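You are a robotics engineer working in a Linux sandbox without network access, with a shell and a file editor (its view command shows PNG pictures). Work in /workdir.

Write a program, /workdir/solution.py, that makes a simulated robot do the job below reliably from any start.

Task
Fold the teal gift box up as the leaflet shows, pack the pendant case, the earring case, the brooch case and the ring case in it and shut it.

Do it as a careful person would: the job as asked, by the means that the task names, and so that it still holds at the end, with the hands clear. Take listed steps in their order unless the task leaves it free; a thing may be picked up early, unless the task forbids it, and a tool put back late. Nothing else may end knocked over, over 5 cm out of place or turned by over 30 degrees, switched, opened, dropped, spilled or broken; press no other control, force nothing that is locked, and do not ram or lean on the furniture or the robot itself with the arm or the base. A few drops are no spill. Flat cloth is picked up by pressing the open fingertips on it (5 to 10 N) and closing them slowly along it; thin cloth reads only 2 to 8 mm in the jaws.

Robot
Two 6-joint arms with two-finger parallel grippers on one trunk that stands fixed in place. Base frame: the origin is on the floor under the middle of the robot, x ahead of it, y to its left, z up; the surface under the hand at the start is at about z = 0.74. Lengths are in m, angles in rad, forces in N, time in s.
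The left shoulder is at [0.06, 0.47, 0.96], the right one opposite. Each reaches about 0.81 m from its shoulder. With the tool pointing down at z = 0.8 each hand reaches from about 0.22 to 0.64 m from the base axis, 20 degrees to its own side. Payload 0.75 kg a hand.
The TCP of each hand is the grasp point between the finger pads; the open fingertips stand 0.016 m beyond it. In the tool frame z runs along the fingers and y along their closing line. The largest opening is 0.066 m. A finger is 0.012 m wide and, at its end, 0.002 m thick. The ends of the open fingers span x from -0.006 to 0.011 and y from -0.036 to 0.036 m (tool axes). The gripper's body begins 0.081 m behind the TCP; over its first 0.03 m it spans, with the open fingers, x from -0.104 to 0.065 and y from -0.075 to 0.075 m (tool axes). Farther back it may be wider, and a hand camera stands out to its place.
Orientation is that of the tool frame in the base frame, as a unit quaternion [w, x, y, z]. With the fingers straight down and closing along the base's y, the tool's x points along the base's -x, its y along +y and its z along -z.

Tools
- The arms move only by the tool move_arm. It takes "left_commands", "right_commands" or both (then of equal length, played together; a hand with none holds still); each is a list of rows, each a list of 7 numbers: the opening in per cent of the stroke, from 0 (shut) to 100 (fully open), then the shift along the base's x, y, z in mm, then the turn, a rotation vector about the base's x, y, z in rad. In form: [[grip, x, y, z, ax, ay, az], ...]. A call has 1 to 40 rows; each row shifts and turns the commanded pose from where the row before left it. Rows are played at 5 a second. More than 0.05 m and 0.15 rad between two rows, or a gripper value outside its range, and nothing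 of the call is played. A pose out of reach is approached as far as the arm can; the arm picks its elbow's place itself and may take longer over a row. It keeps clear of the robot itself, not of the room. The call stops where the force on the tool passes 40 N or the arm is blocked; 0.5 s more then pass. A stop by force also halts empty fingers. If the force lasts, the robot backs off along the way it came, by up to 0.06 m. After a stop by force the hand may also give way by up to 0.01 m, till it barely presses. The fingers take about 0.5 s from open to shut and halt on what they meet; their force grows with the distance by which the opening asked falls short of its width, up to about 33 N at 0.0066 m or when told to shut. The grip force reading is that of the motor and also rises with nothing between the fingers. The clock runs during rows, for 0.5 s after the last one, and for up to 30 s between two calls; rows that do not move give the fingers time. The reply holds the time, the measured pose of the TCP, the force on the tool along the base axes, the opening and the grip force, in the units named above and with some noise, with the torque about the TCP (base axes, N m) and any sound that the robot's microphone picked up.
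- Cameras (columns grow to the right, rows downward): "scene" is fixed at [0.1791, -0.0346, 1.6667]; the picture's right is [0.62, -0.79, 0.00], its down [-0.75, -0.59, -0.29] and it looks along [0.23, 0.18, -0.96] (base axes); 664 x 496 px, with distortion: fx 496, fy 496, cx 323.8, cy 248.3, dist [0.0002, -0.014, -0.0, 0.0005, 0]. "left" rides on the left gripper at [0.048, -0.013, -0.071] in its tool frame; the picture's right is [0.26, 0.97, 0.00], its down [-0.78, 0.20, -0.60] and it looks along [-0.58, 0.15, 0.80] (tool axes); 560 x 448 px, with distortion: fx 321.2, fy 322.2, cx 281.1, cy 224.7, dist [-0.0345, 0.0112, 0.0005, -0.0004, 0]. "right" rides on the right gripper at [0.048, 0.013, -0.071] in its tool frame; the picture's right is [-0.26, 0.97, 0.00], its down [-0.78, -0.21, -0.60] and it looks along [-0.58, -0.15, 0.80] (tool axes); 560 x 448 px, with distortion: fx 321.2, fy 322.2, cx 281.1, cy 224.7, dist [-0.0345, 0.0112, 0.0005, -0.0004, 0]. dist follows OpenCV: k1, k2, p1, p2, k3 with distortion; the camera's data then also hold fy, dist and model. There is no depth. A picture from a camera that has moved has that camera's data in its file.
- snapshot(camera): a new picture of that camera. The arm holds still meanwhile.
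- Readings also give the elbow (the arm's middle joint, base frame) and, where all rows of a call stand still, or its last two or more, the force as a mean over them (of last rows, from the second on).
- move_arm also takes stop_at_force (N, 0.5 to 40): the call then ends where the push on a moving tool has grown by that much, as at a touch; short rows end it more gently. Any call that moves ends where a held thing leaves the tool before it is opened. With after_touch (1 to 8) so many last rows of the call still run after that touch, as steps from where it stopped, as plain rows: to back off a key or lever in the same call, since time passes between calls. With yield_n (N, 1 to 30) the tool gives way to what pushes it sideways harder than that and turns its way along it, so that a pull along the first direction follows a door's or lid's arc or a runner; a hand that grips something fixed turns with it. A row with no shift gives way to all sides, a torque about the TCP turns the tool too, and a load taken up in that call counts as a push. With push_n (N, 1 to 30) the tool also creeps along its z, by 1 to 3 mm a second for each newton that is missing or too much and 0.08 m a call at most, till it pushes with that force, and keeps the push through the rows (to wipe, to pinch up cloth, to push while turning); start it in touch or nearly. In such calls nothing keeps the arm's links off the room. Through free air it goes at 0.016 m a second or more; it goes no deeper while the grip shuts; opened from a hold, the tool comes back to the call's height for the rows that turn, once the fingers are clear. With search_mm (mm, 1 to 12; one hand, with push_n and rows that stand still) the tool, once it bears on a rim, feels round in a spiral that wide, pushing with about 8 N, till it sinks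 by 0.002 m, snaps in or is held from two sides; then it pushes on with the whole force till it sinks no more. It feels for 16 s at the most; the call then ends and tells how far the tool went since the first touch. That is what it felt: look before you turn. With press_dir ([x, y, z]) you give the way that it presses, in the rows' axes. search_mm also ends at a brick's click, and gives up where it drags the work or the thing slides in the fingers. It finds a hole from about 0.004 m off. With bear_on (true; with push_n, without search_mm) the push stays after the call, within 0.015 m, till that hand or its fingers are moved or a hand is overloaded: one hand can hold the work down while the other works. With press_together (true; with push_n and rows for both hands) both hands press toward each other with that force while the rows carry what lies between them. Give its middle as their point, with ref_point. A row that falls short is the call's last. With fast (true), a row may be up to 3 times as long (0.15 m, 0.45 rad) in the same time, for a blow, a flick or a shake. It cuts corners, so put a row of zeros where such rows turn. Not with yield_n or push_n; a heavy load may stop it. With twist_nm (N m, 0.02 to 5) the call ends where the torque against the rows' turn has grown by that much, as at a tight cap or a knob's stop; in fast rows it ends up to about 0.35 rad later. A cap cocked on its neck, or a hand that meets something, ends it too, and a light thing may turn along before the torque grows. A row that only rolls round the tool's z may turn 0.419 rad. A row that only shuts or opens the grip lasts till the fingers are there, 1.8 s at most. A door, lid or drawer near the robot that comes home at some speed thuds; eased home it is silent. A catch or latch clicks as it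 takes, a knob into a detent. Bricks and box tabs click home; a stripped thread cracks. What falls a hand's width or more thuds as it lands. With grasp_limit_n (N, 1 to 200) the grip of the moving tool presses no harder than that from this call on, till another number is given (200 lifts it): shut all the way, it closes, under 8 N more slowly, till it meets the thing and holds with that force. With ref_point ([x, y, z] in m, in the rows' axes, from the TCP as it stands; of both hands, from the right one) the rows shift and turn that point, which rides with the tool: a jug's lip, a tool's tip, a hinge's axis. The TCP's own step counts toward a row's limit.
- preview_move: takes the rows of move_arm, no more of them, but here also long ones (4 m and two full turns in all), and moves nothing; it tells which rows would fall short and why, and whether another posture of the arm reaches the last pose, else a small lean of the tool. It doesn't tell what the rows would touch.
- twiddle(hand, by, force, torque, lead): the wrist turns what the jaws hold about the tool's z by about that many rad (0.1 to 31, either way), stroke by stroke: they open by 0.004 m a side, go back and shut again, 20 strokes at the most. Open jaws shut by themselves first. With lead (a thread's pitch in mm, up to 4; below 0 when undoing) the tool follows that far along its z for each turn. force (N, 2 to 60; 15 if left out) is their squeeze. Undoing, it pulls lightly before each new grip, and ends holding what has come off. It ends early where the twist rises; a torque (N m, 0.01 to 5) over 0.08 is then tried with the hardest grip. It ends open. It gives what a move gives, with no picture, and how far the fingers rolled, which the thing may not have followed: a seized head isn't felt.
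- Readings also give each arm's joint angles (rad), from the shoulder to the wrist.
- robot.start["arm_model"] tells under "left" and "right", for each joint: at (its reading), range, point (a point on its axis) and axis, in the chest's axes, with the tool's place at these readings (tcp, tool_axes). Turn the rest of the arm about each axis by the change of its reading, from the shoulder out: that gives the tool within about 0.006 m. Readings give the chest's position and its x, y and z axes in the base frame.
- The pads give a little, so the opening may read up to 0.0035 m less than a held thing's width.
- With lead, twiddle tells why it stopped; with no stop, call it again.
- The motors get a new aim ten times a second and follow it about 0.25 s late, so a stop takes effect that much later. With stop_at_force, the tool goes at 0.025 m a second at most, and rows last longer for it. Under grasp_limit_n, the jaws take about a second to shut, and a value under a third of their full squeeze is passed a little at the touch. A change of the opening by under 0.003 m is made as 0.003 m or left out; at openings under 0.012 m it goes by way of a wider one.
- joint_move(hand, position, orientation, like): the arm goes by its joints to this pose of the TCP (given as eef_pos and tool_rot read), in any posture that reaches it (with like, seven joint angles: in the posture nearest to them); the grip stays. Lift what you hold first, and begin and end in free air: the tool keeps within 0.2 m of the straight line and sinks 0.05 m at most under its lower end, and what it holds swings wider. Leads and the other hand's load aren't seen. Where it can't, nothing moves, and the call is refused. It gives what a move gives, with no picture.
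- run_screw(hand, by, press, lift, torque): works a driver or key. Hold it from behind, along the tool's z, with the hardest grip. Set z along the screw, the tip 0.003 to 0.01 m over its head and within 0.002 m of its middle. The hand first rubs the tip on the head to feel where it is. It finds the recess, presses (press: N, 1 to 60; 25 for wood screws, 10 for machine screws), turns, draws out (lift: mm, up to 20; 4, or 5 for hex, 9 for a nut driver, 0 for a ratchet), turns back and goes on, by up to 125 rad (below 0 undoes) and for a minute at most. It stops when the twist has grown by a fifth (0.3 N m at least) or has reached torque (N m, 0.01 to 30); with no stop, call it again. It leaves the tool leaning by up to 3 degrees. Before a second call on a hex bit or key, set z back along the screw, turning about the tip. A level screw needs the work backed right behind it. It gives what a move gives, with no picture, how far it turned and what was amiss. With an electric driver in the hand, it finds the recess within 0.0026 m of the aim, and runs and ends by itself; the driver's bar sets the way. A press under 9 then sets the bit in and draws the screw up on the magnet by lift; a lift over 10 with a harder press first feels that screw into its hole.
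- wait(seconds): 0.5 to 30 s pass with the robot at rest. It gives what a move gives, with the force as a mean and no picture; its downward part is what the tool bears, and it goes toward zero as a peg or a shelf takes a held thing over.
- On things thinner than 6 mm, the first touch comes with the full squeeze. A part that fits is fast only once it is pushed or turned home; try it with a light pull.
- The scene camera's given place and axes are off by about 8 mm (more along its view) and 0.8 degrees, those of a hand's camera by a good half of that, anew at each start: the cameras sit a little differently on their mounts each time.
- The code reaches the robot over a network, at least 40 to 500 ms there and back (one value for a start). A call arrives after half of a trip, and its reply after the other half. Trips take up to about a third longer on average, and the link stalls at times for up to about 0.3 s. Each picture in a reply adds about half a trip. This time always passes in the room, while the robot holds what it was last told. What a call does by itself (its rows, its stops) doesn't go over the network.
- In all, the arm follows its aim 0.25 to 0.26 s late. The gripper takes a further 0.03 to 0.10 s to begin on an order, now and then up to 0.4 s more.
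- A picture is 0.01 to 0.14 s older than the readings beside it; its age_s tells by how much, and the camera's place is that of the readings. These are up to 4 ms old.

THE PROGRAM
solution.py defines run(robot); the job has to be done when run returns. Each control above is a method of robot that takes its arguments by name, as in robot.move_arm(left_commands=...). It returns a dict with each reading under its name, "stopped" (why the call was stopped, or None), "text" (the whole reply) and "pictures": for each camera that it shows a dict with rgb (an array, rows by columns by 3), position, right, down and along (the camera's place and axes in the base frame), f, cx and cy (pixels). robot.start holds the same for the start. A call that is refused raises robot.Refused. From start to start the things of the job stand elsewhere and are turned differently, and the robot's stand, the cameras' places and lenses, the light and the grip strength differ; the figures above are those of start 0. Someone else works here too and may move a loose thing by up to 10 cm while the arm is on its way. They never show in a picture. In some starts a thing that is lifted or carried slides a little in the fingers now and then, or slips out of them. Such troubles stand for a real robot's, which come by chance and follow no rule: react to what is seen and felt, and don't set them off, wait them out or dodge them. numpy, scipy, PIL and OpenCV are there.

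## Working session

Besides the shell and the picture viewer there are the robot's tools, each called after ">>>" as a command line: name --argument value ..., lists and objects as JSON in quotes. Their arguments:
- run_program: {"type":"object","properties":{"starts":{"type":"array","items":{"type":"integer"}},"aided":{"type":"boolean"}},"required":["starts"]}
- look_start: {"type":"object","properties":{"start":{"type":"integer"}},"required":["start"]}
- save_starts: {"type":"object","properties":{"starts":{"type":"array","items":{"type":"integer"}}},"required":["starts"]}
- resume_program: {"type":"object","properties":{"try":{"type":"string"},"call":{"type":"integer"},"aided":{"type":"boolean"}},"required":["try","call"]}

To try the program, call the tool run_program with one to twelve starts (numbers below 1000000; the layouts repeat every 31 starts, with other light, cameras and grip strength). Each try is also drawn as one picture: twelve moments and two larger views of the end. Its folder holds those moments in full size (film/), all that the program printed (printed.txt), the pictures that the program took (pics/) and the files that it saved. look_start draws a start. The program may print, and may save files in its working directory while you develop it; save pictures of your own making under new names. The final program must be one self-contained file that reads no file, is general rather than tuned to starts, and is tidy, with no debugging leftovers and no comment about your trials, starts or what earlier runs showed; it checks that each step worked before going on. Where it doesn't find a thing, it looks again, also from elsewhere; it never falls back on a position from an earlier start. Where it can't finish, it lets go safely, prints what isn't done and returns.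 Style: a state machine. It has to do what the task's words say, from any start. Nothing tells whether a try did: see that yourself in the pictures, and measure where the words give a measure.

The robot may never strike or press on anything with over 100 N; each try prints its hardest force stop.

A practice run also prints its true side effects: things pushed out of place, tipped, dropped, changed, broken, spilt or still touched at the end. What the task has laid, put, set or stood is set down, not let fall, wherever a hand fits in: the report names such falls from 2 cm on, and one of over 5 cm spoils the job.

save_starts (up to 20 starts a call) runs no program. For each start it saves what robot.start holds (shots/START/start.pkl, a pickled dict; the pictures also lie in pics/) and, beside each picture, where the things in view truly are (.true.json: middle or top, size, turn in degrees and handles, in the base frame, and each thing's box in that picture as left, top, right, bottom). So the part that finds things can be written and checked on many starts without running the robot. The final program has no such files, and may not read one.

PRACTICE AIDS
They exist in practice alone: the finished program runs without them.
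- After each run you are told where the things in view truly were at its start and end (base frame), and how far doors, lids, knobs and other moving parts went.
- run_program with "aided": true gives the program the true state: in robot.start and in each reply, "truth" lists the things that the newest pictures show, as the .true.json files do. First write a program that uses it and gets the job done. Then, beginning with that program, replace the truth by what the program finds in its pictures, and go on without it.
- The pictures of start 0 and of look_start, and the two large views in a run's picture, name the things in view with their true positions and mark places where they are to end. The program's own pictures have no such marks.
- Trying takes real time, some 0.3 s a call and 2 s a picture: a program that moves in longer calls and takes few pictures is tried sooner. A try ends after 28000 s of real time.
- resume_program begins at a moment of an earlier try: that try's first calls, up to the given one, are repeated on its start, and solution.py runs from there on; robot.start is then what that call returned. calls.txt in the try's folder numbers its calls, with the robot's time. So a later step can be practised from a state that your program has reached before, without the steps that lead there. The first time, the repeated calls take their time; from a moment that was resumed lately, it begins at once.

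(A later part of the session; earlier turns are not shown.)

```bash
cd /workdir && awk '$1>=96 && $1<=105 || $1>=195 && $1<=204 || $1>=376 && $1<=390 || $1>=411 && $1<=427' runs/059_start14/log.txt | grep -v "!" | cut -c1-165; sed -n '97,107p;197,207p' runs/059_start14/calls.txt | cut -c1-150
```

```text
 96   grip 12.0 r [ 89 -91  26] miss [-1.2  4.3  1.7] F [ 3 -6  1] w 2.2 | T 375 116 742 y-57 t0 RF 0
 97   f [152] r [ 46 -50  24] miss [-25.  -15.1   0.2] F [-8 -6 -3] w 16.0 | T 383 132 742 y-62 t0 RF 95
100   f [88] r [ 60 -42  26] miss [-0.1 -0.1  0.1] F [-2  5  1] w 3.9 | T 383 133 741 y-63 t0 RF 125
100 TROUBLE the right hand was stopped: stopped in row 5 (right hand): the held thing left the tool; the commanded pose is now the measured one
102   grip 200 l [ -5 100   4] miss [ 0.  -0.   0.1] F [3 1 1] w 0.0 | T 383 133 742 y-63 t0 RF 125
105   grip 200 r [ 59 -42  26] miss [-0.   0.   0.1] F [0 3 0] w 14.6 | T 412 127 742 y-75 t0 RF 91
195  look r ok 50/60 0.98 B 380 85 y15.4   | T 383 86 741 y15 t0 LF -7 
196   f [-7] r [-92 -93  26] miss [1.1 1.9 1.8] F [-3 -4  2] w 26.0 | T 383 86 741 y15 t0 LF -7
197   grip 12.0 r [-92 -91  25] miss [1.6 3.7 1.1] F [-3 -2  3] w 2.2 | T 383 86 741 y15 t0 LF -5
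199   f [152] r [-54 -57  25] miss [ 0.8 -0.7 -0. ] F [-1  0 -3] w 2.5 | T 393 86 742 y22 t0 LF 132
199 TROUBLE the right hand was stopped: stopped in row 36 (right hand): the arm was blocked; the commanded pose is now the measured one
201   grip 200 l [ 2 91  3] miss [-0.3  0.9  0.2] F [ 2 -3  0] w 0.0 | T 393 87 742 y22 t0 LF 132
204   grip 200 r [-53 -56  25] miss [0.9 0.2 0.2] F [3 2 0] w 14.3 | T 387 96 742 y21 t0 LF 101
376   h [34, 2, 51] r [  14 -130   43] miss [-1.2 -0.   0.8] F [-4 -4  2] w 47.9 | T 378 25 741 y5 t0 fr 34 top 16 in 34 Ls 78 Rs 81? LF 75
377   h [60, 8, 58] r [ 14 -93  53] miss [-1.3  0.5 -1.6] F [-5 -5  1] w 47.6 | T 378 25 741 y5 t0 fr 65 top 19 in 38 Ls 76 Rs 81? LF 82
378   h [87, 13, 65] r [ 14 -61  43] miss [-1.5 -4.1 -2.2] F [-3 -6  5] w 47.9 | T 378 25 741 y5 t0 fr 91 top 24 in 48 Ls 76 Rs 81 LF 95
379   h [87, 20, 75] r [ 13 -56  36] miss [-1.6 -3.5 -1. ] F [-7 -9 10] w 42.3 | T 378 25 741 y5 t0 fr 92 top 26 in 64 Ls 76 Rs 81 LF 96
380   h [87, 27, 84] r [ 14 -53  37] miss [-0.5 -0.6  5.6] F [ -9 -11  15] w 37.0 | T 378 25 741 y5 t0 fr 92 top 26 in 68 Ls 77 Rs 81 LF 96
381   h [87, 34, 94] r [ 15 -52  36] miss [-0.   2.5  9.9] F [-11 -10  18] w 31.4 | T 378 25 741 y5 t0 fr 92 top 24 in 79 Ls 78 Rs 80 LF 95
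382   h [87, 41, 103] r [ 15 -55  34] miss [ 0.4  2.8 10.7] F [-6 -7 17] w 26.9 | T 378 25 741 y5 t0 fr 89 top 19 in 99 Ls 79 Rs 80 LF 90
383   h [87, 48, 113] r [ 16 -56  33] miss [ 0.6  5.1 12.1] F [-8 -8 14] w 23.2 | T 379 25 741 y5 t0 fr 89 top 20 in 107 Ls 80 Rs 81 LF 89
384   h [87, 55, 122] r [ 16 -57  32] miss [ 0.5  7.1 12. ] F [-2 -1 13] w 21.0 | T 379 25 741 y5 t0 fr 89 top 23 in 111 Ls 82 Rs 82 LF 89
386   grip  r [ 16 -59  32] miss [ 0.7  5.3 12. ] F [-4 -5 13] w 16.8 | T 379 25 741 y5 t0 fr 90 top 27 in 117 Ls 84 Rs 84 LF 90
387   grip 200 r [ 14 -60  27] miss [-0.7  4.1  6.8] F [-3 -4  6] w 29.7 | T 379 25 741 y5 t0 fr 89 top 28 in 114 Ls 84 Rs 84 LF 89
411  look r ok 96/110 0.99 B 384 20 y-4.7   | T 389 24 741 y-4 t0 fr 50 top 16 in 64 Ls 83 Rs 81 LF 80? 
412   h [52, 17, 61] r [ 13 -98  48] miss [-2.  -0.3 -1.3] F [-3 -4  2] w 47.6 | T 389 24 741 y-4 t0 fr 50 top 16 in 64 Ls 83 Rs 81 LF 80
413   h [70, 21, 67] r [ 14 -76  43] miss [-1.3 -2.2 -2.5] F [-3 -5  3] w 47.6 | T 389 24 741 y-4 t0 fr 67 top 18 in 75 Ls 83? Rs 81 LF 84
414   h [87, 24, 73] r [ 13 -57  28] miss [-1.6 -2.2 -5.4] F [-3 -4  4] w 50.7 | T 389 24 741 y-4 t0 fr 85 top 22 in 88 Ls 83? Rs 81 LF 88
415   h [87, 29, 81] r [ 13 -55  23] miss [-1.7 -2.2 -5.6] F [-4 -5  6] w 42.3 | T 389 24 741 y-4 t0 fr 87 top 24 in 99 Ls 81 Rs 81 LF 89
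416   h [87, 35, 90] r [ 13 -53  23] miss [-1.6  0.3 -1.6] F [-3 -2  5] w 35.8 | T 389 24 741 y-4 t0 fr 88 top 23 in 104 Ls 82 Rs 82 LF 89
419   h [87, 40, 98] r [ 13 -54  23] miss [0.1 0.3 0.3] F [-2  0  1] w 29.1 | T 389 24 741 y-4 t0 fr 89 top 25 in 109 Ls 83 Rs 83 LF 89
419 TROUBLE the right hand was stopped: stopped in row 2 (right hand): the held thing left the tool; the commanded pose is now the measured one
421   grip 200 l [ 7 48  4] miss [-0.1  0.2  0.1] F [ 2 -2 -1] w 0.0 | T 389 24 741 y-4 t0 fr 88 top 25 in 108 Ls 83 Rs 83 LF 89
424   grip 200 r [ 13 -53  24] miss [-0.   0.1  0.3] F [0 0 2] w 28.6 | T 389 24 742 y-5 t0 fr 89 top 25 in 109 Ls 83? Rs 83 LF 89
97 260.5 s move_arm
98 265.2 s wait
99 267.5 s move_arm
100 268.3 s joint_move
101 269.1 s joint_move
102 270.0 s move_arm
103 271.0 s move_arm
104 271.8 s joint_move
105 272.8 s move_arm
106 273.9 s move_arm
107 278.5 s move_arm
197 497.6 s move_arm
198 505.7 s move_arm
199 506.5 s joint_move
200 507.4 s joint_move
201 508.2 s move_arm
202 509.2 s move_arm
203 510.1 s joint_move
204 511.1 s move_arm
205 512.1 s move_arm
206 517.8 s move_arm
207 517.9 s snapshot
```

```bash
cd /workdir && wc -l src/*.py dev.py && cat x0.py && cat src/a_geom.py
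```

```text
   339 src/a_geom.py
   416 src/b_vision.py
   256 src/c_motion.py
   280 src/d_plan.py
   235 src/e_strokes.py
   222 src/f_acts.py
   344 src/g_steps.py
   129 src/h_job.py
   119 dev.py
  2340 total
SPLIT=('inner wall down','shut')
from collections import Counter, namedtuple
from functools import partial
from itertools import combinations, product

import cv2
import numpy as np
from scipy.ndimage import binary_dilation, map_coordinates
from scipy.spatial import ConvexHull, cKDTree
from scipy.spatial.distance import cdist
from scipy.spatial.transform import Rotation

MM = 0.001
DEG = np.pi / 180
TABLE_Z = 0.74
EX, EY, EZ = np.eye(3)
DOWN = np.diag([-1.0, 1.0, -1.0])          # fingers straight down, closing along y


# ---------------------------------------------------------------- rigid frames

def unit(v):
    v = np.asarray(v, float)
    return v / np.linalg.norm(v, axis=-1, keepdims=True)


def radial(angle):
    return np.array([np.cos(angle), np.sin(angle), 0.0])


def turn(rotvec):
    return cv2.Rodrigues(np.asarray(rotvec, float))[0]


def rotvec_of(rot):
    return Rotation.from_matrix(rot).as_rotvec()


def frame(rot=None, pos=(0, 0, 0)):
    out = np.eye(4)
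    if rot is not None:
        out[:3, :3] = rot
    out[:3, 3] = pos
    return out


def inverse(pose):
    return frame(pose[:3, :3].T, -pose[:3, :3].T @ pose[:3, 3])


def carry(pose, points):
    return np.asarray(points, float) @ pose[:3, :3].T + pose[:3, 3]


def placed(place):
    """The frame of a thing on the table at (x, y, yaw), or of each of many."""
    place = np.asarray(place, float)
    out = np.zeros(place.shape[:-1] + (4, 4)) + frame(pos=(0, 0, TABLE_Z))
    out[..., :2, 3] = place[..., :2]
    out[..., 0, 0] = out[..., 1, 1] = np.cos(place[..., 2])
    out[..., 1, 0], out[..., 0, 1] = np.sin(place[..., 2]), -np.sin(place[..., 2])
    return out


def place_of(pose):
    return np.array([*pose[:2, 3], np.arctan2(pose[1, 0], pose[0, 0])])


def spread_over(frames, points):
    """Points of one frame, for each of many places of that frame."""
    return points @ np.swapaxes(frames[:, :3, :3], 1, 2) + frames[:, None, :3, 3]


def swing(point, rotvec):
    """The motion that turns about an axis through a point."""
    rot = turn(rotvec)
    return frame(rot, point - rot @ point)


def shifted(pose, shift):
    return frame(pose[:3, :3], pose[:3, 3] + shift)


def between(a, b, share):
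    rot = turn(share * rotvec_of(b[:3, :3] @ a[:3, :3].T)) @ a[:3, :3]
    return frame(rot, a[:3, 3] + share * (b[:3, 3] - a[:3, 3]))


def gap(a, b):
    """Distance and angle from one pose to another."""
    return np.linalg.norm(b[:3, 3] - a[:3, 3]), np.linalg.norm(rotvec_of(b[:3, :3] @ a[:3, :3].T))


def wrap(angle):
    return (angle + np.pi) % (2 * np.pi) - np.pi


# ---------------------------------------------------------------- the arms

class Chain:
    """Kinematics of one arm, with the small errors that set it apart from its readings.

    The errors are: six joint offsets, a shift of the shoulder, two link lengths and two sags.
    """

    ERRORS = np.array([0.03] * 6 + [0.003] * 3 + [0.001] * 2 + [0.0005] * 2)
    UPPER = np.array([0.05955, 0.0, 0.3])
    FORE, HAND, REACH = 0.3, 0.1998, 0.597
    EASY = np.array([-3.054, -1.815, 0.4, -3.054, 0.15, -3.054])
    HIGH = np.array([3.054, 1.221, 3.106, 3.054, 2.199, 3.054])

    def __init__(self, side):
        self.sign = -1 if side == "left" else 1
        self.shoulder = np.array([0.06, -0.47 * self.sign, 0.96])

    def links(self, q, errors=None):
        """The tool's pose, the joints' axes and a point on each of them."""
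        shoulder, upper, fore, s = self.shoulder, self.UPPER, self.FORE, self.sign
        if errors is not None:
            q = q + errors[:6]
            q[1:3] += errors[11:13] * self.weight_torques(q)
            shoulder, upper, fore = shoulder + errors[6:9], upper + errors[9] * EZ, fore + errors[10]
        waist = turn(s * q[0] * EZ)
        elbow = shoulder + waist @ turn(q[1] * EY) @ upper
        arm = waist @ turn((q[1] + q[2]) * EY)
        wrist = elbow + fore * arm[:, 2]
        rolled = arm @ turn(s * q[3] * EZ)
        tool = rolled @ turn(q[4] * EY) @ turn(s * q[5] * EZ)
        axes = np.array([s * EZ, waist[:, 1], waist[:, 1], s * arm[:, 2], rolled[:, 1], s * tool[:, 2]])
        points = np.array([shoulder, shoulder, elbow, wrist, wrist, wrist])
        return frame(tool, wrist + self.HAND * tool[:, 2]), axes, points

    def pose(self, q, errors=None):
        return self.links(q, errors)[0]

    def weight_torques(self, q):
        """Roughly what the arm's own weight puts on shoulder and elbow, in N m."""
        upper = 0.05955 * np.cos(q[1]) + 0.3 * np.sin(q[1])
        slope = q[1] + q[2]
        hand = np.sin(slope) * np.cos(q[4]) + np.cos(slope) * np.sin(q[4]) * np.cos(q[3])
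        elbow = 3.6 * np.sin(slope) + 0.58 * hand
        return np.array([21.2 * upper + elbow, elbow])

    def joints(self, pose, errors=None):
        """The joint readings at which the tool has this pose (or each of many); NaN where it is out of reach."""
        q, aim = self._solve(pose), pose
        for _ in range(3 if errors is not None else 0):
            if np.isfinite(q).all():
                aim = aim @ inverse(self.pose(q, errors)) @ pose
                q = self._solve(aim)
        return q

    def _solve(self, pose):
        x, y, z = np.moveaxis(pose[..., :3, 3] - self.HAND * pose[..., :3, 2] - self.shoulder, -1, 0)
        upper, crank = np.linalg.norm(self.UPPER), np.arctan2(self.UPPER[0], self.UPPER[2])
        cos_bend = (x * x + y * y + z * z - upper ** 2 - self.FORE ** 2) / (2 * upper * self.FORE)
        bend, heading = np.arccos(np.where(abs(cos_bend) <= 1, cos_bend, np.nan)), np.arctan2(y, x)
        lean = np.arctan2(np.hypot(x, y), z) - np.arctan2(self.FORE * np.sin(bend), upper + self.FORE * cos_bend)
        cos, sin = (f(np.stack([heading, lean + bend]))[..., None] for f in (np.cos, np.sin))
        out = cos[0] * pose[..., 0, :3] + sin[0] * pose[..., 1, :3]
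        across = cos[0] * pose[..., 1, :3] - sin[0] * pose[..., 0, :3]
        under, along = cos[1] * out - sin[1] * pose[..., 2, :3], sin[1] * out + cos[1] * pose[..., 2, :3]
        s = self.sign
        return np.stack([s * heading, lean - crank, bend + crank, s * np.arctan2(across[..., 2], under[..., 2]),
                         np.arccos(np.clip(along[..., 2], -1, 1)), s * np.arctan2(along[..., 1], -along[..., 0])], -1)

    def room(self, q):
        """How far a posture (or each of many) is from the joint limits, a stretched elbow and a straight wrist."""
        return np.nan_to_num(np.minimum(q - self.EASY, self.HIGH - q).min(axis=-1), nan=-1.0)


STROKE = 0.066
TIP = np.array([4.0, 0.0, 16.0]) * MM      # the middle of the shut fingertips in the tool frame


def finger_hull(side, opening):
    """Corners of one finger in the tool frame; side is +1 or -1 along the closing line."""
    rings = [(16, -1, 9, 0, 2), (-36, -22, 21, 5, 23), (-58, -29, 32, 7, 26), (-75, -22, 24, 7, 26)]
    return np.array([(x * MM, side * (opening / 2 + y * MM), z * MM)
                     for z, x0, x1, y0, y1 in rings for x in (x0, x1) for y in (y0, y1)])


def block(x0, x1, y0, y1, z0, z1):
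    return np.array([(x, y, z) for x in (x0, x1) for y in (y0, y1) for z in (z0, z1)]) * MM


PALM = [block(-35, 32, -76, 76, -110, -74), block(-32, 32, -30, 30, -200, -110),
        block(-106, -30, -24, 24, -135, -80), block(30, 66, -26, 26, -100, -62)]
PLATFORM = block(-100, 182, -600, 600, 700, 824)


# ---------------------------------------------------------------- the box
# Box frame: origin under the middle of the floor, x to the right side, y to the lid, z up.

CARD = 3.0 * MM


class Panel:
    """A flat piece of the blank: its hinge and its convex parts, as they lie before folding.

    A part is a list of corners in mm, anticlockwise. A third entry marks an edge that is not a cut.
    """

    def __init__(self, parent, pivot, axis, *parts, holes=()):
        self.parent = parent
        self.pivot = np.array([pivot[0] * MM, pivot[1] * MM, CARD / 2])
        self.axis = np.array([axis[0], axis[1], 0.0])
        self.parts, self.holes = parts, holes


def mirrored(part):
    marks = [corner[2:] for corner in part]
    return [(-part[i][0], part[i][1], *marks[i - 1]) for i in reversed(range(len(part)))]


def blank_panels():
    slot = [(29, -62.2), (65.6, -62.2), (65.6, -57.5), (29, -57.5)]
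    tab = [(32, -155.8), (63, -155.8), (64.5, -152.9, 1), (30.5, -152.9)]
    panels = {
        "floor": Panel(None, (0, 0), (0, 0), [(-86.4, -66.6, 1), (86.4, -66.6, 1), (86.4, 66.6, 1), (-86.4, 66.6, 1)],
                       holes=(slot, mirrored(slot))),
        "front": Panel("floor", (0, -66.6), (-1, 0),
                       [(-86.8, -106.7, 1), (86.8, -106.7), (86.8, -66.6, 1), (-86.8, -66.6)]),
        "top": Panel("front", (0, -106.7), (-1, 0),
                     [(-85, -113.5, 1), (85, -113.5), (85, -106.7, 1), (-85, -106.7)]),
        "inner": Panel("top", (0, -113.5), (-1, 0),
                       [(-80.6, -152.9), (80.6, -152.9), (83.7, -113.5, 1), (-83.7, -113.5)], tab, mirrored(tab)),
        "back": Panel("floor", (0, 66.6), (1, 0), [(-86.6, 66.6, 1), (86.6, 66.6), (86.6, 106.8, 1), (-86.6, 106.8)]),
        "lid": Panel("back", (0, 106.8), (1, 0),
                     [(-81.8, 106.8, 1), (81.8, 106.8, 1), (81.8, 230.1, 1), (-81.8, 230.1, 1)]),
        "flap": Panel("lid", (0, 230.1), (1, 0), [(-77.3, 230.1, 1), (77.3, 230.1), (65.9, 261.6), (-65.9, 261.6)]),
    }
    side = [(86.4, -66), (126.5, -66), (126.5, 63.2), (86.4, 63.2, 1)]
    front_ear = [(89.5, -116.6), (114.4, -116.6), (124.5, -96.6), (124.5, -63.2, 1), (89.5, -63.2)]
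    back_ear = [(89.5, 63.2, 1), (124.5, 63.2), (124.5, 89.8), (114.6, 109.5), (89.5, 109.5)]
    wing = [(81.8, 111), (88, 112.3), (95, 116.5), (102, 124.5), (108.3, 135), (114, 147), (114, 210.6),
            (81.8, 223.2, 1)]
    for name, s, copy in (("right", 1, list), ("left", -1, mirrored)):
        panels[name + " side"] = Panel("floor", (s * 86.4, 0), (0, -s), copy(side))
        panels[name + " front ear"] = Panel(name + " side", (0, -63.2), (-1, 0), copy(front_ear))
        panels[name + " back ear"] = Panel(name + " side", (0, 63.2), (1, 0), copy(back_ear))
        panels[name + " wing"] = Panel("lid", (s * 81.8, 179), (0, -s), copy(wing))
    return panels


PANELS = blank_panels()
CREASES = [name for name in PANELS if name != "floor"]


def panel_frames(floor, angles):
    """For each panel, the motion from the flat blank to where it is now."""
    frames = {"floor": floor}
    for name in CREASES:
        panel = PANELS[name]
        frames[name] = frames[panel.parent] @ swing(panel.pivot, panel.axis * angles.get(name, 0.0))
    return frames


def hinged_on(name):
    """The creases between the floor and this panel."""
    return [] if name == "floor" else hinged_on(PANELS[name].parent) + [name]


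def borne_by(creases):
    """The panels that move with any of these creases."""
    return [name for name in CREASES if set(creases) & set(hinged_on(name))]


def with_top(angles):
    """These angles and that of the wall top, which is too narrow to see and goes with the inner wall's."""
    return {**angles, "top": np.clip(1.63 * (angles["inner"] - 49 * DEG), 0, 82 * DEG)} if "inner" in angles else angles


class Solid:
    """A convex slab of the blank as half-spaces, with points along its edges."""

    def __init__(self, panel, part, hole=False):
        self.panel = panel
        self.corners = np.array([corner[:2] for corner in part]) * MM
        ahead = np.roll(self.corners, -1, axis=0) - self.corners
        out = unit(np.c_[ahead[:, 1], -ahead[:, 0], np.zeros(len(part))])
        self.normals = np.r_[[EZ, -EZ], out]
        self.offsets = np.r_[CARD + hole * 1e-4, 0.0, (out[:, :2] * self.corners).sum(axis=1)]
        self.teal = np.array([not hole] * 2 + [len(corner) > 2 for corner in part])
        self.vertices = np.array([(*corner, z) for z in (0, CARD) for corner in self.corners])
        points, tangents = [], []
        for start, step in zip(self.corners, ahead):
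            length = np.linalg.norm(step)
            count = int((length - 3 * MM) / (4 * MM))
            for share in 0.5 + (np.arange(count) - (count - 1) / 2) * 4 * MM / length:
                for z in (CARD,) if hole else (0.0, CARD):
                    points.append((*(start + share * step), z))
                    tangents.append((*(step / length), 0.0))
        self.points, self.tangents = np.reshape(points, (-1, 3)), np.reshape(tangents, (-1, 3))
        spans = zip(self.corners.min(axis=0), self.corners.max(axis=0))
        grid = np.array([(*spot, 0) for spot in product(*(np.arange(low, high, 9 * MM)[1:] for low, high in spans))])
        grid = grid.reshape(-1, 3)
        within = grid[(grid @ self.normals.T <= self.offsets).all(axis=1)]
        self.cloud = np.r_[within, self.points[::4], self.vertices[:len(part)]] + CARD / 2 * EZ


SOLIDS = ([Solid(name, part) for name, panel in PANELS.items() for part in panel.parts]
          + [Solid("floor", part, hole=True) for part in PANELS["floor"].holes])
OUTLINE_ENDS = np.cumsum([len(solid.corners) for solid in SOLIDS])[:-1]


def cast(frames, origin, rays, solids=SOLIDS):
    """For each ray: the depth of the first hit on the blank, and whether that spot is teal."""
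    depth, teal = np.full(len(rays), np.inf), np.zeros(len(rays), bool)
    for solid in solids:
        pose = frames[solid.panel]
        normals = solid.normals @ pose[:3, :3].T
        slope = rays @ normals.T
        reach = (solid.offsets + normals @ (pose[:3, 3] - origin)) / np.where(abs(slope) < 1e-9, 1e-9, slope)
        entry = np.where(slope <= -1e-9, reach, -np.inf)
        first = entry.max(axis=1)
        hit = (first < np.where(slope > -1e-9, reach, np.inf).min(axis=1)) & (first > 0) & (first < depth)
        depth[hit], teal[hit] = first[hit], solid.teal[entry[hit].argmax(axis=1)]
    return depth, teal


# ---------------------------------------------------------------- the cases
# A case's frame: origin under its middle, x along its length.

CASES = {"pendant case": np.array([27, 20]) * MM, "earring case": np.array([23, 18]) * MM,
         "brooch case": np.array([25, 18]) * MM, "ring case": np.array([18, 18]) * MM}       # half sizes
CASE_FOOT, CASE_TOP = 3.5 * MM, 20.5 * MM  # over the table, on the tray as on the floor of the box
INSIDE = np.array([75, 50]) * MM           # half the space that the shut lid's wings and flap leave free
INSIDE_MIDDLE = np.array([0, 1.6]) * MM


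def case_points(name, pose):
    """Points all over the top and the foot of a case that has this frame."""
    shares = np.linspace(-1, 1, 9)
    return carry(pose, [(*(CASES[name] * (x, y)), z) for x, y, z in product(shares, shares, (CASE_FOOT, CASE_TOP))])


def lies_inside(name, pose):
    """Whether a case with this frame in the box frame is within the box's free space."""
    return (abs(case_points(name, pose)[:, :2] - INSIDE_MIDDLE) < INSIDE).all()
```

```bash
cd /workdir && cat src/c_motion.py
```

```text
# ---------------------------------------------------------------- moving and looking

class Trouble(Exception):
    """Something went wrong that the current step cannot put right."""


def tool_pose(point, along, across, at=TIP):
    """The pose that puts the tool's point `at` here, fingers along one direction and closing along another."""
    z = unit(along)
    y = unit(np.asarray(across, float) - z * (z @ across))
    rot = np.c_[np.cross(y, z), y, z]
    return frame(rot, np.asarray(point, float) - rot @ at)


def lean_and_spin(pose):
    """An orientation as a spin about the vertical from DOWN, and then a lean (a rotation vector)."""
    axis = np.cross(-EZ, pose[:3, 2])
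    lean = axis / max(np.linalg.norm(axis), 1e-9) * np.arccos(np.clip(-pose[2, 2], -1, 1))
    spun = turn(-lean) @ pose[:3, :3] @ DOWN
    return lean, np.arctan2(spun[1, 0], spun[0, 0])


NO_PUSH = np.zeros(3)
Key = namedtuple("Key", "pose opening push angles", defaults=(NO_PUSH, None))


class Hand:
    """One arm: its readings, and the lead its command needs to overcome the joints' sag and friction."""

    PLAY = np.array([2.5, 10.0, 7.0, 3.0, 5.0, 4.0]) * 1e-3
    STIFFNESS = np.array([175.0, 320.0, 480.0, 80.0, 200.0, 50.0])

    def __init__(self, side, chain):
        self.side, self.chain = side, chain
        self.q = self.goal = self.command = self.force = None
        self.width = self.opening = STROKE
        self.heading, self.push = np.zeros(6), NO_PUSH
        self.trims = np.zeros((2, 6))

    def read(self, reply):
        w, x, y, z = reply[self.side + "_tool_rot"]
        q = self.chain.joints(frame(Rotation.from_quat([x, y, z, w]).as_matrix(), reply[self.side + "_eef_pos"]))
        rounded = np.delete(reply[self.side + "_joint angles"], 2)
        self.q = q if abs(q - rounded).max() < 0.01 else rounded
        self.width, self.force = reply[self.side + "_gripper_width"], np.array(reply[self.side + "_ft_force"])

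    def lead(self):
        tool, axes, points = self.chain.links(self.goal)
        torques = np.cross(axes, carry(tool, TIP) - points) @ self.push
        weight = self.chain.weight_torques(self.goal)[0]
        sag = np.array([0, -3e-3 - 2.8e-3 * weight, -5.5e-3, 0, 0, 0])
        heading = self.heading.copy()
        heading[1] = min(1, heading[1] + max(0, -self.push[2] / 6))      # bearing down, the shoulder never eases off
        trim = self.trims[0] + (heading + 1) / 2 * (self.trims[1] - self.trims[0])
        friction = self.PLAY + (0, 1.3e-3 * weight, 0, 0, 0, 0)
        return sag + heading * friction + trim + torques / self.STIFFNESS

    def row(self, goal, opening, push=NO_PUSH):
        """The row of move_arm that takes the joints to this goal, the fingertips pushing with this force."""
        self.heading = np.clip(self.heading + (goal - self.goal) / 0.002, -1, 1)
        self.goal, self.opening, self.push, before = goal, opening, push, self.command
        self.command = self.chain.pose(goal + self.lead())
        return np.r_[np.clip(100 * opening / STROKE, 0, 100), (self.command - before)[:3, 3] / MM,
                     rotvec_of(self.command[:3, :3] @ before[:3, :3].T)]

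    def learn(self):
        """After a free move: put the miss of each joint down to its friction, and head for the goal."""
        miss = self.goal - self.q
        for way, trim in zip((-1, 1), self.trims):
            trim += np.where(self.heading * way > 0.9, np.clip(miss, -0.012, 0.012), 0)
        self.trims = np.clip(self.trims, -0.025, 0.025)
        self.heading = np.where(abs(miss) > 0.0008, np.sign(miss), self.heading)


class Rig:
    """Both arms and the cameras. Poses here are true ones, as far as the belief knows the arms' errors."""

    ROW_SHIFT, ROW_TURN = 0.025, 0.095

    def __init__(self, robot):
        self.robot, self.belief, self.room = robot, Belief(), Room()
        self.hands = {side: Hand(side, chain) for side, chain in self.belief.chains.items()}
        self.sounds = ""
        self.read(robot.start)

    def read(self, reply):
        self.sounds += str(reply.get("heard") or "")
        for hand in self.hands.values():
            hand.read(reply)

    def pose(self, side):
        return self.belief.tool(side, self.hands[side].q)

    def aim(self, side):
        return self.belief.tool(side, self.hands[side].goal)

    def solve(self, side, pose):
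        return self.hands[side].chain.joints(pose, self.belief[side])

    def anchor(self, side):
        """Make the arm's command known, by sending it to where it is."""
        hand = self.hands[side]
        hand.goal, hand.heading, hand.push = hand.q, np.zeros(6), NO_PUSH
        hand.command = hand.chain.pose(hand.goal + hand.lead())
        x, y, z, w = Rotation.from_matrix(hand.command[:3, :3]).as_quat().tolist()
        self.read(self.robot.joint_move(hand=side, position=hand.command[:3, 3].tolist(), orientation=[w, x, y, z],
                                        like=np.insert(hand.q, 2, 0).tolist()))

    def play(self, tracks, **options):
        """Play lists of (joints, opening, push), one entry a row. Returns why it was stopped, if it was."""
        tracks = {side: track for side, track in tracks.items() if track}
        length = max(map(len, tracks.values()), default=0)
        if not length:
            return None
        rows = np.reshape([[self.hands[side].row(*track[min(i, len(track) - 1)]) for side, track in tracks.items()]
                           for i in range(length)], (length, len(tracks), 7))
        shifts, turns = (np.linalg.norm(part, axis=2).max(axis=1) for part in (rows[..., 1:4], rows[..., 4:]))
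        parts = np.maximum(shifts // 48, turns // 0.145).astype(int) + 1
        rows[..., 1:] /= parts[:, None, None]
        rows = np.repeat(rows, parts, axis=0)
        for first in range(0, len(rows), 40):
            reply = self.robot.move_arm(**{side + "_commands": rows[first:first + 40, i].tolist()
                                           for i, side in enumerate(tracks)}, **options)
            self.read(reply)
            if reply["stopped"] or "out of reach" in reply["text"]:
                for side in tracks:
                    self.anchor(side)
                return reply["stopped"] or "out of reach"
        return None

    def track(self, side, waypoints, speed=0.12, start=None):
        """Rows along straight lines through poses or keys."""
        hand, step, rows = self.hands[side], min(0.2 * speed, self.ROW_SHIFT), []
        last = start or Key(self.aim(side), hand.opening, hand.push)
        for waypoint in waypoints:
            key = waypoint if isinstance(waypoint, Key) else Key(waypoint, last.opening)
            distance, angle = gap(last.pose, key.pose)
            count = int(np.ceil(max(distance / step, angle / min(8 * step, self.ROW_TURN), key.opening != last.opening,
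                                    np.linalg.norm(key.push - last.push) / 3) - 1e-3))
            for share in np.arange(1, count + 1) / max(count, 1):
                q = self.solve(side, between(last.pose, key.pose, share))
                if hand.chain.room(q) < -0.1:
                    raise Trouble(f"the {side} hand cannot reach {key.pose[:3, 3].round(3)}")
                rows.append((q, last.opening + share * (key.opening - last.opening),
                             last.push + share * (key.push - last.push)))
            last = key
        return rows

    def move_both(self, waypoints, speed):
        """Take each hand through its waypoints, so that they start and arrive together."""
        tracks = {side: self.track(side, points, speed) for side, points in waypoints.items()}
        length = max(1, *map(len, tracks.values()))
        for side, track in tracks.items():
            hand = self.hands[side]
            rows = np.array([np.r_[row] for row in [(hand.goal, hand.opening, hand.push)] + track])
            at = np.linspace(0, len(track), length + 1)[1:]
            rows = np.array([np.interp(at, np.arange(len(rows)), column) for column in rows.T]).T
            tracks[side] = [(row[:6], row[6], row[7:]) for row in rows]
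        return self.play(tracks)

    def move(self, side, *waypoints, speed=0.12, **options):
        return self.play({side: self.track(side, waypoints, speed)}, **options)

    def glide(self, side, start, end):
        """Joints along a straight line between two poses, the hand spinning the way that its wrist allows."""
        (lean_a, spin_a), (lean_b, spin_b) = lean_and_spin(start), lean_and_spin(end)
        for spin in sorted(wrap(spin_b - spin_a) + np.array([0, -2, 2]) * np.pi, key=abs):
            angle = np.hypot(spin, np.linalg.norm(lean_b - lean_a))
            count = int(max(gap(start, end)[0] / self.ROW_SHIFT, angle / self.ROW_TURN)) + 1
            path = [self.solve(side, frame(turn(lean_a + share * (lean_b - lean_a)) @ turn((spin_a + share * spin) * EZ)
                                           @ DOWN, start[:3, 3] + share * (end - start)[:3, 3]))
                    for share in np.linspace(0, 1, count + 1)]
            if min(map(self.hands[side].chain.room, path)) > -0.1 and abs(np.diff(path, axis=0)).max() < 0.6:
                return path[1:]
        return None

    def within_reach(self, side, pose):
        """The pose, drawn toward the shoulder if the arm would be stretched for it."""
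        chain = self.hands[side].chain
        out = pose[:3, 3] - chain.HAND * pose[:3, 2] - chain.shoulder
        share = np.sqrt(max(chain.REACH ** 2 - out[2] ** 2, 0.01)) / np.hypot(*out[:2])
        return shifted(pose, min(share - 1, 0) * out * (1, 1, 0))

    def back_off(self, side, distance, opening=None):
        """Take any push off the fingers and draw them back along their own line."""
        pose, opening = self.aim(side), self.hands[side].opening if opening is None else opening
        self.move(side, Key(pose, opening), self.within_reach(side, shifted(pose, -distance * pose[:3, 2])))

    def crossing(self, side, start, end, margin):
        """Two poses over these, so high that the hand passes over all that lies between them."""
        way = np.linspace(start[:3, 3], end[:3, 3], 20)
        card = carry(self.belief.box(), card_points(self.belief.angles()))
        top = max(card[cdist(card[:, :2], way[:, :2]).min(axis=1) < 0.1, 2].max(initial=0),
                  TABLE_Z + max(0.042, self.room.at(self.room.heights, way).max()))
        droop = max(pose[2, 3] - hand_corners(pose, STROKE)[:, 2].min() for pose in (start, end))
        return [self.within_reach(side, shifted(pose, max(0, top + droop + margin - pose[2, 3]) * EZ))
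                for pose in (start, end)]

    def route(self, side, pose, opening=None, margin=0.025):
        """Rows that rise, cross over, keeping away from the other hand, and come down to a pose."""
        hand, other = self.hands[side], self.hands[OTHER[side]]
        opening = hand.opening if opening is None else opening
        start, end = self.crossing(side, self.aim(side), pose, margin)
        middle, balls = between(start, end, 0.5), hand_balls(self.aim(other.side), other.opening)
        away = unit((hand_balls(middle, 0)[:, :3] - balls[:, :3]).mean(axis=0) * (1, 1, 0)) + 0.4 * EZ
        easy = hand.chain.pose(np.array([hand.goal[0], 0.2, 1.5, 0, np.pi - 1.7, 0]))
        ways = [[]] + [[self.within_reach(side, shifted(p, out * away)) for p in (start, end)] for out in (0.05, 0.1)]
        found = []
        for stops in ways + [[easy]]:
            legs = [self.glide(side, a, b) for a, b in zip([start] + stops, stops + [end])]
            if None not in legs:
                path = sum(legs, [])
                found.append((min(balls_apart(hand_balls(self.belief.tool(side, q), opening), balls) for q in path), path))
                if found[-1][0] > 0.005:
                    break
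        if not found:
            raise Trouble(f"the {side} hand finds no way to {pose[:3, 3].round(3)}")
        return (self.track(side, [start]) + [(q, opening) for q in max(found, key=lambda way: way[0])[1]]
                + self.track(side, [pose], start=Key(end, opening)))

    def travel(self, side, pose, opening=None, **way):
        stopped = self.play({side: self.route(side, pose, opening, **way)})
        if stopped:
            raise Trouble(f"the {side} arm was stopped on its way: {stopped}")

    def settle(self, side, tolerance=0.7 * MM, tries=3):
        """In free air: correct what friction has left between the tool and its aim."""
        hand = self.hands[side]
        for _ in range(tries):
            if gap(self.pose(side), self.aim(side))[0] < tolerance or np.linalg.norm(hand.force) > 12:
                break
            hand.learn()
            self.play({side: [(hand.goal, hand.opening)]})

    def bear(self, side, force):
        """Of a hand that pushes down: push harder until the force reads as much."""
        hand = self.hands[side]
        for _ in range(2):
            if hand.force[2] < force - 3:
                self.move(side, Key(self.aim(side), hand.opening, hand.push - min(force - hand.force[2], 8) * EZ))

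    def grip(self, side, opening, **options):
        """Move the fingers alone. Returns the width they come to."""
        hand = self.hands[side]
        self.play({side: [(hand.goal, opening, hand.push)]}, **options)
        return hand.width

    def wait(self, seconds):
        self.read(self.robot.wait(seconds=seconds))

    def picture(self, camera, reply=None):
        reply = reply or self.robot.snapshot(camera=camera)
        return Picture(camera, reply["pictures"][camera], {side: hand.q for side, hand in self.hands.items()},
                       {side: hand.width for side, hand in self.hands.items()})
```

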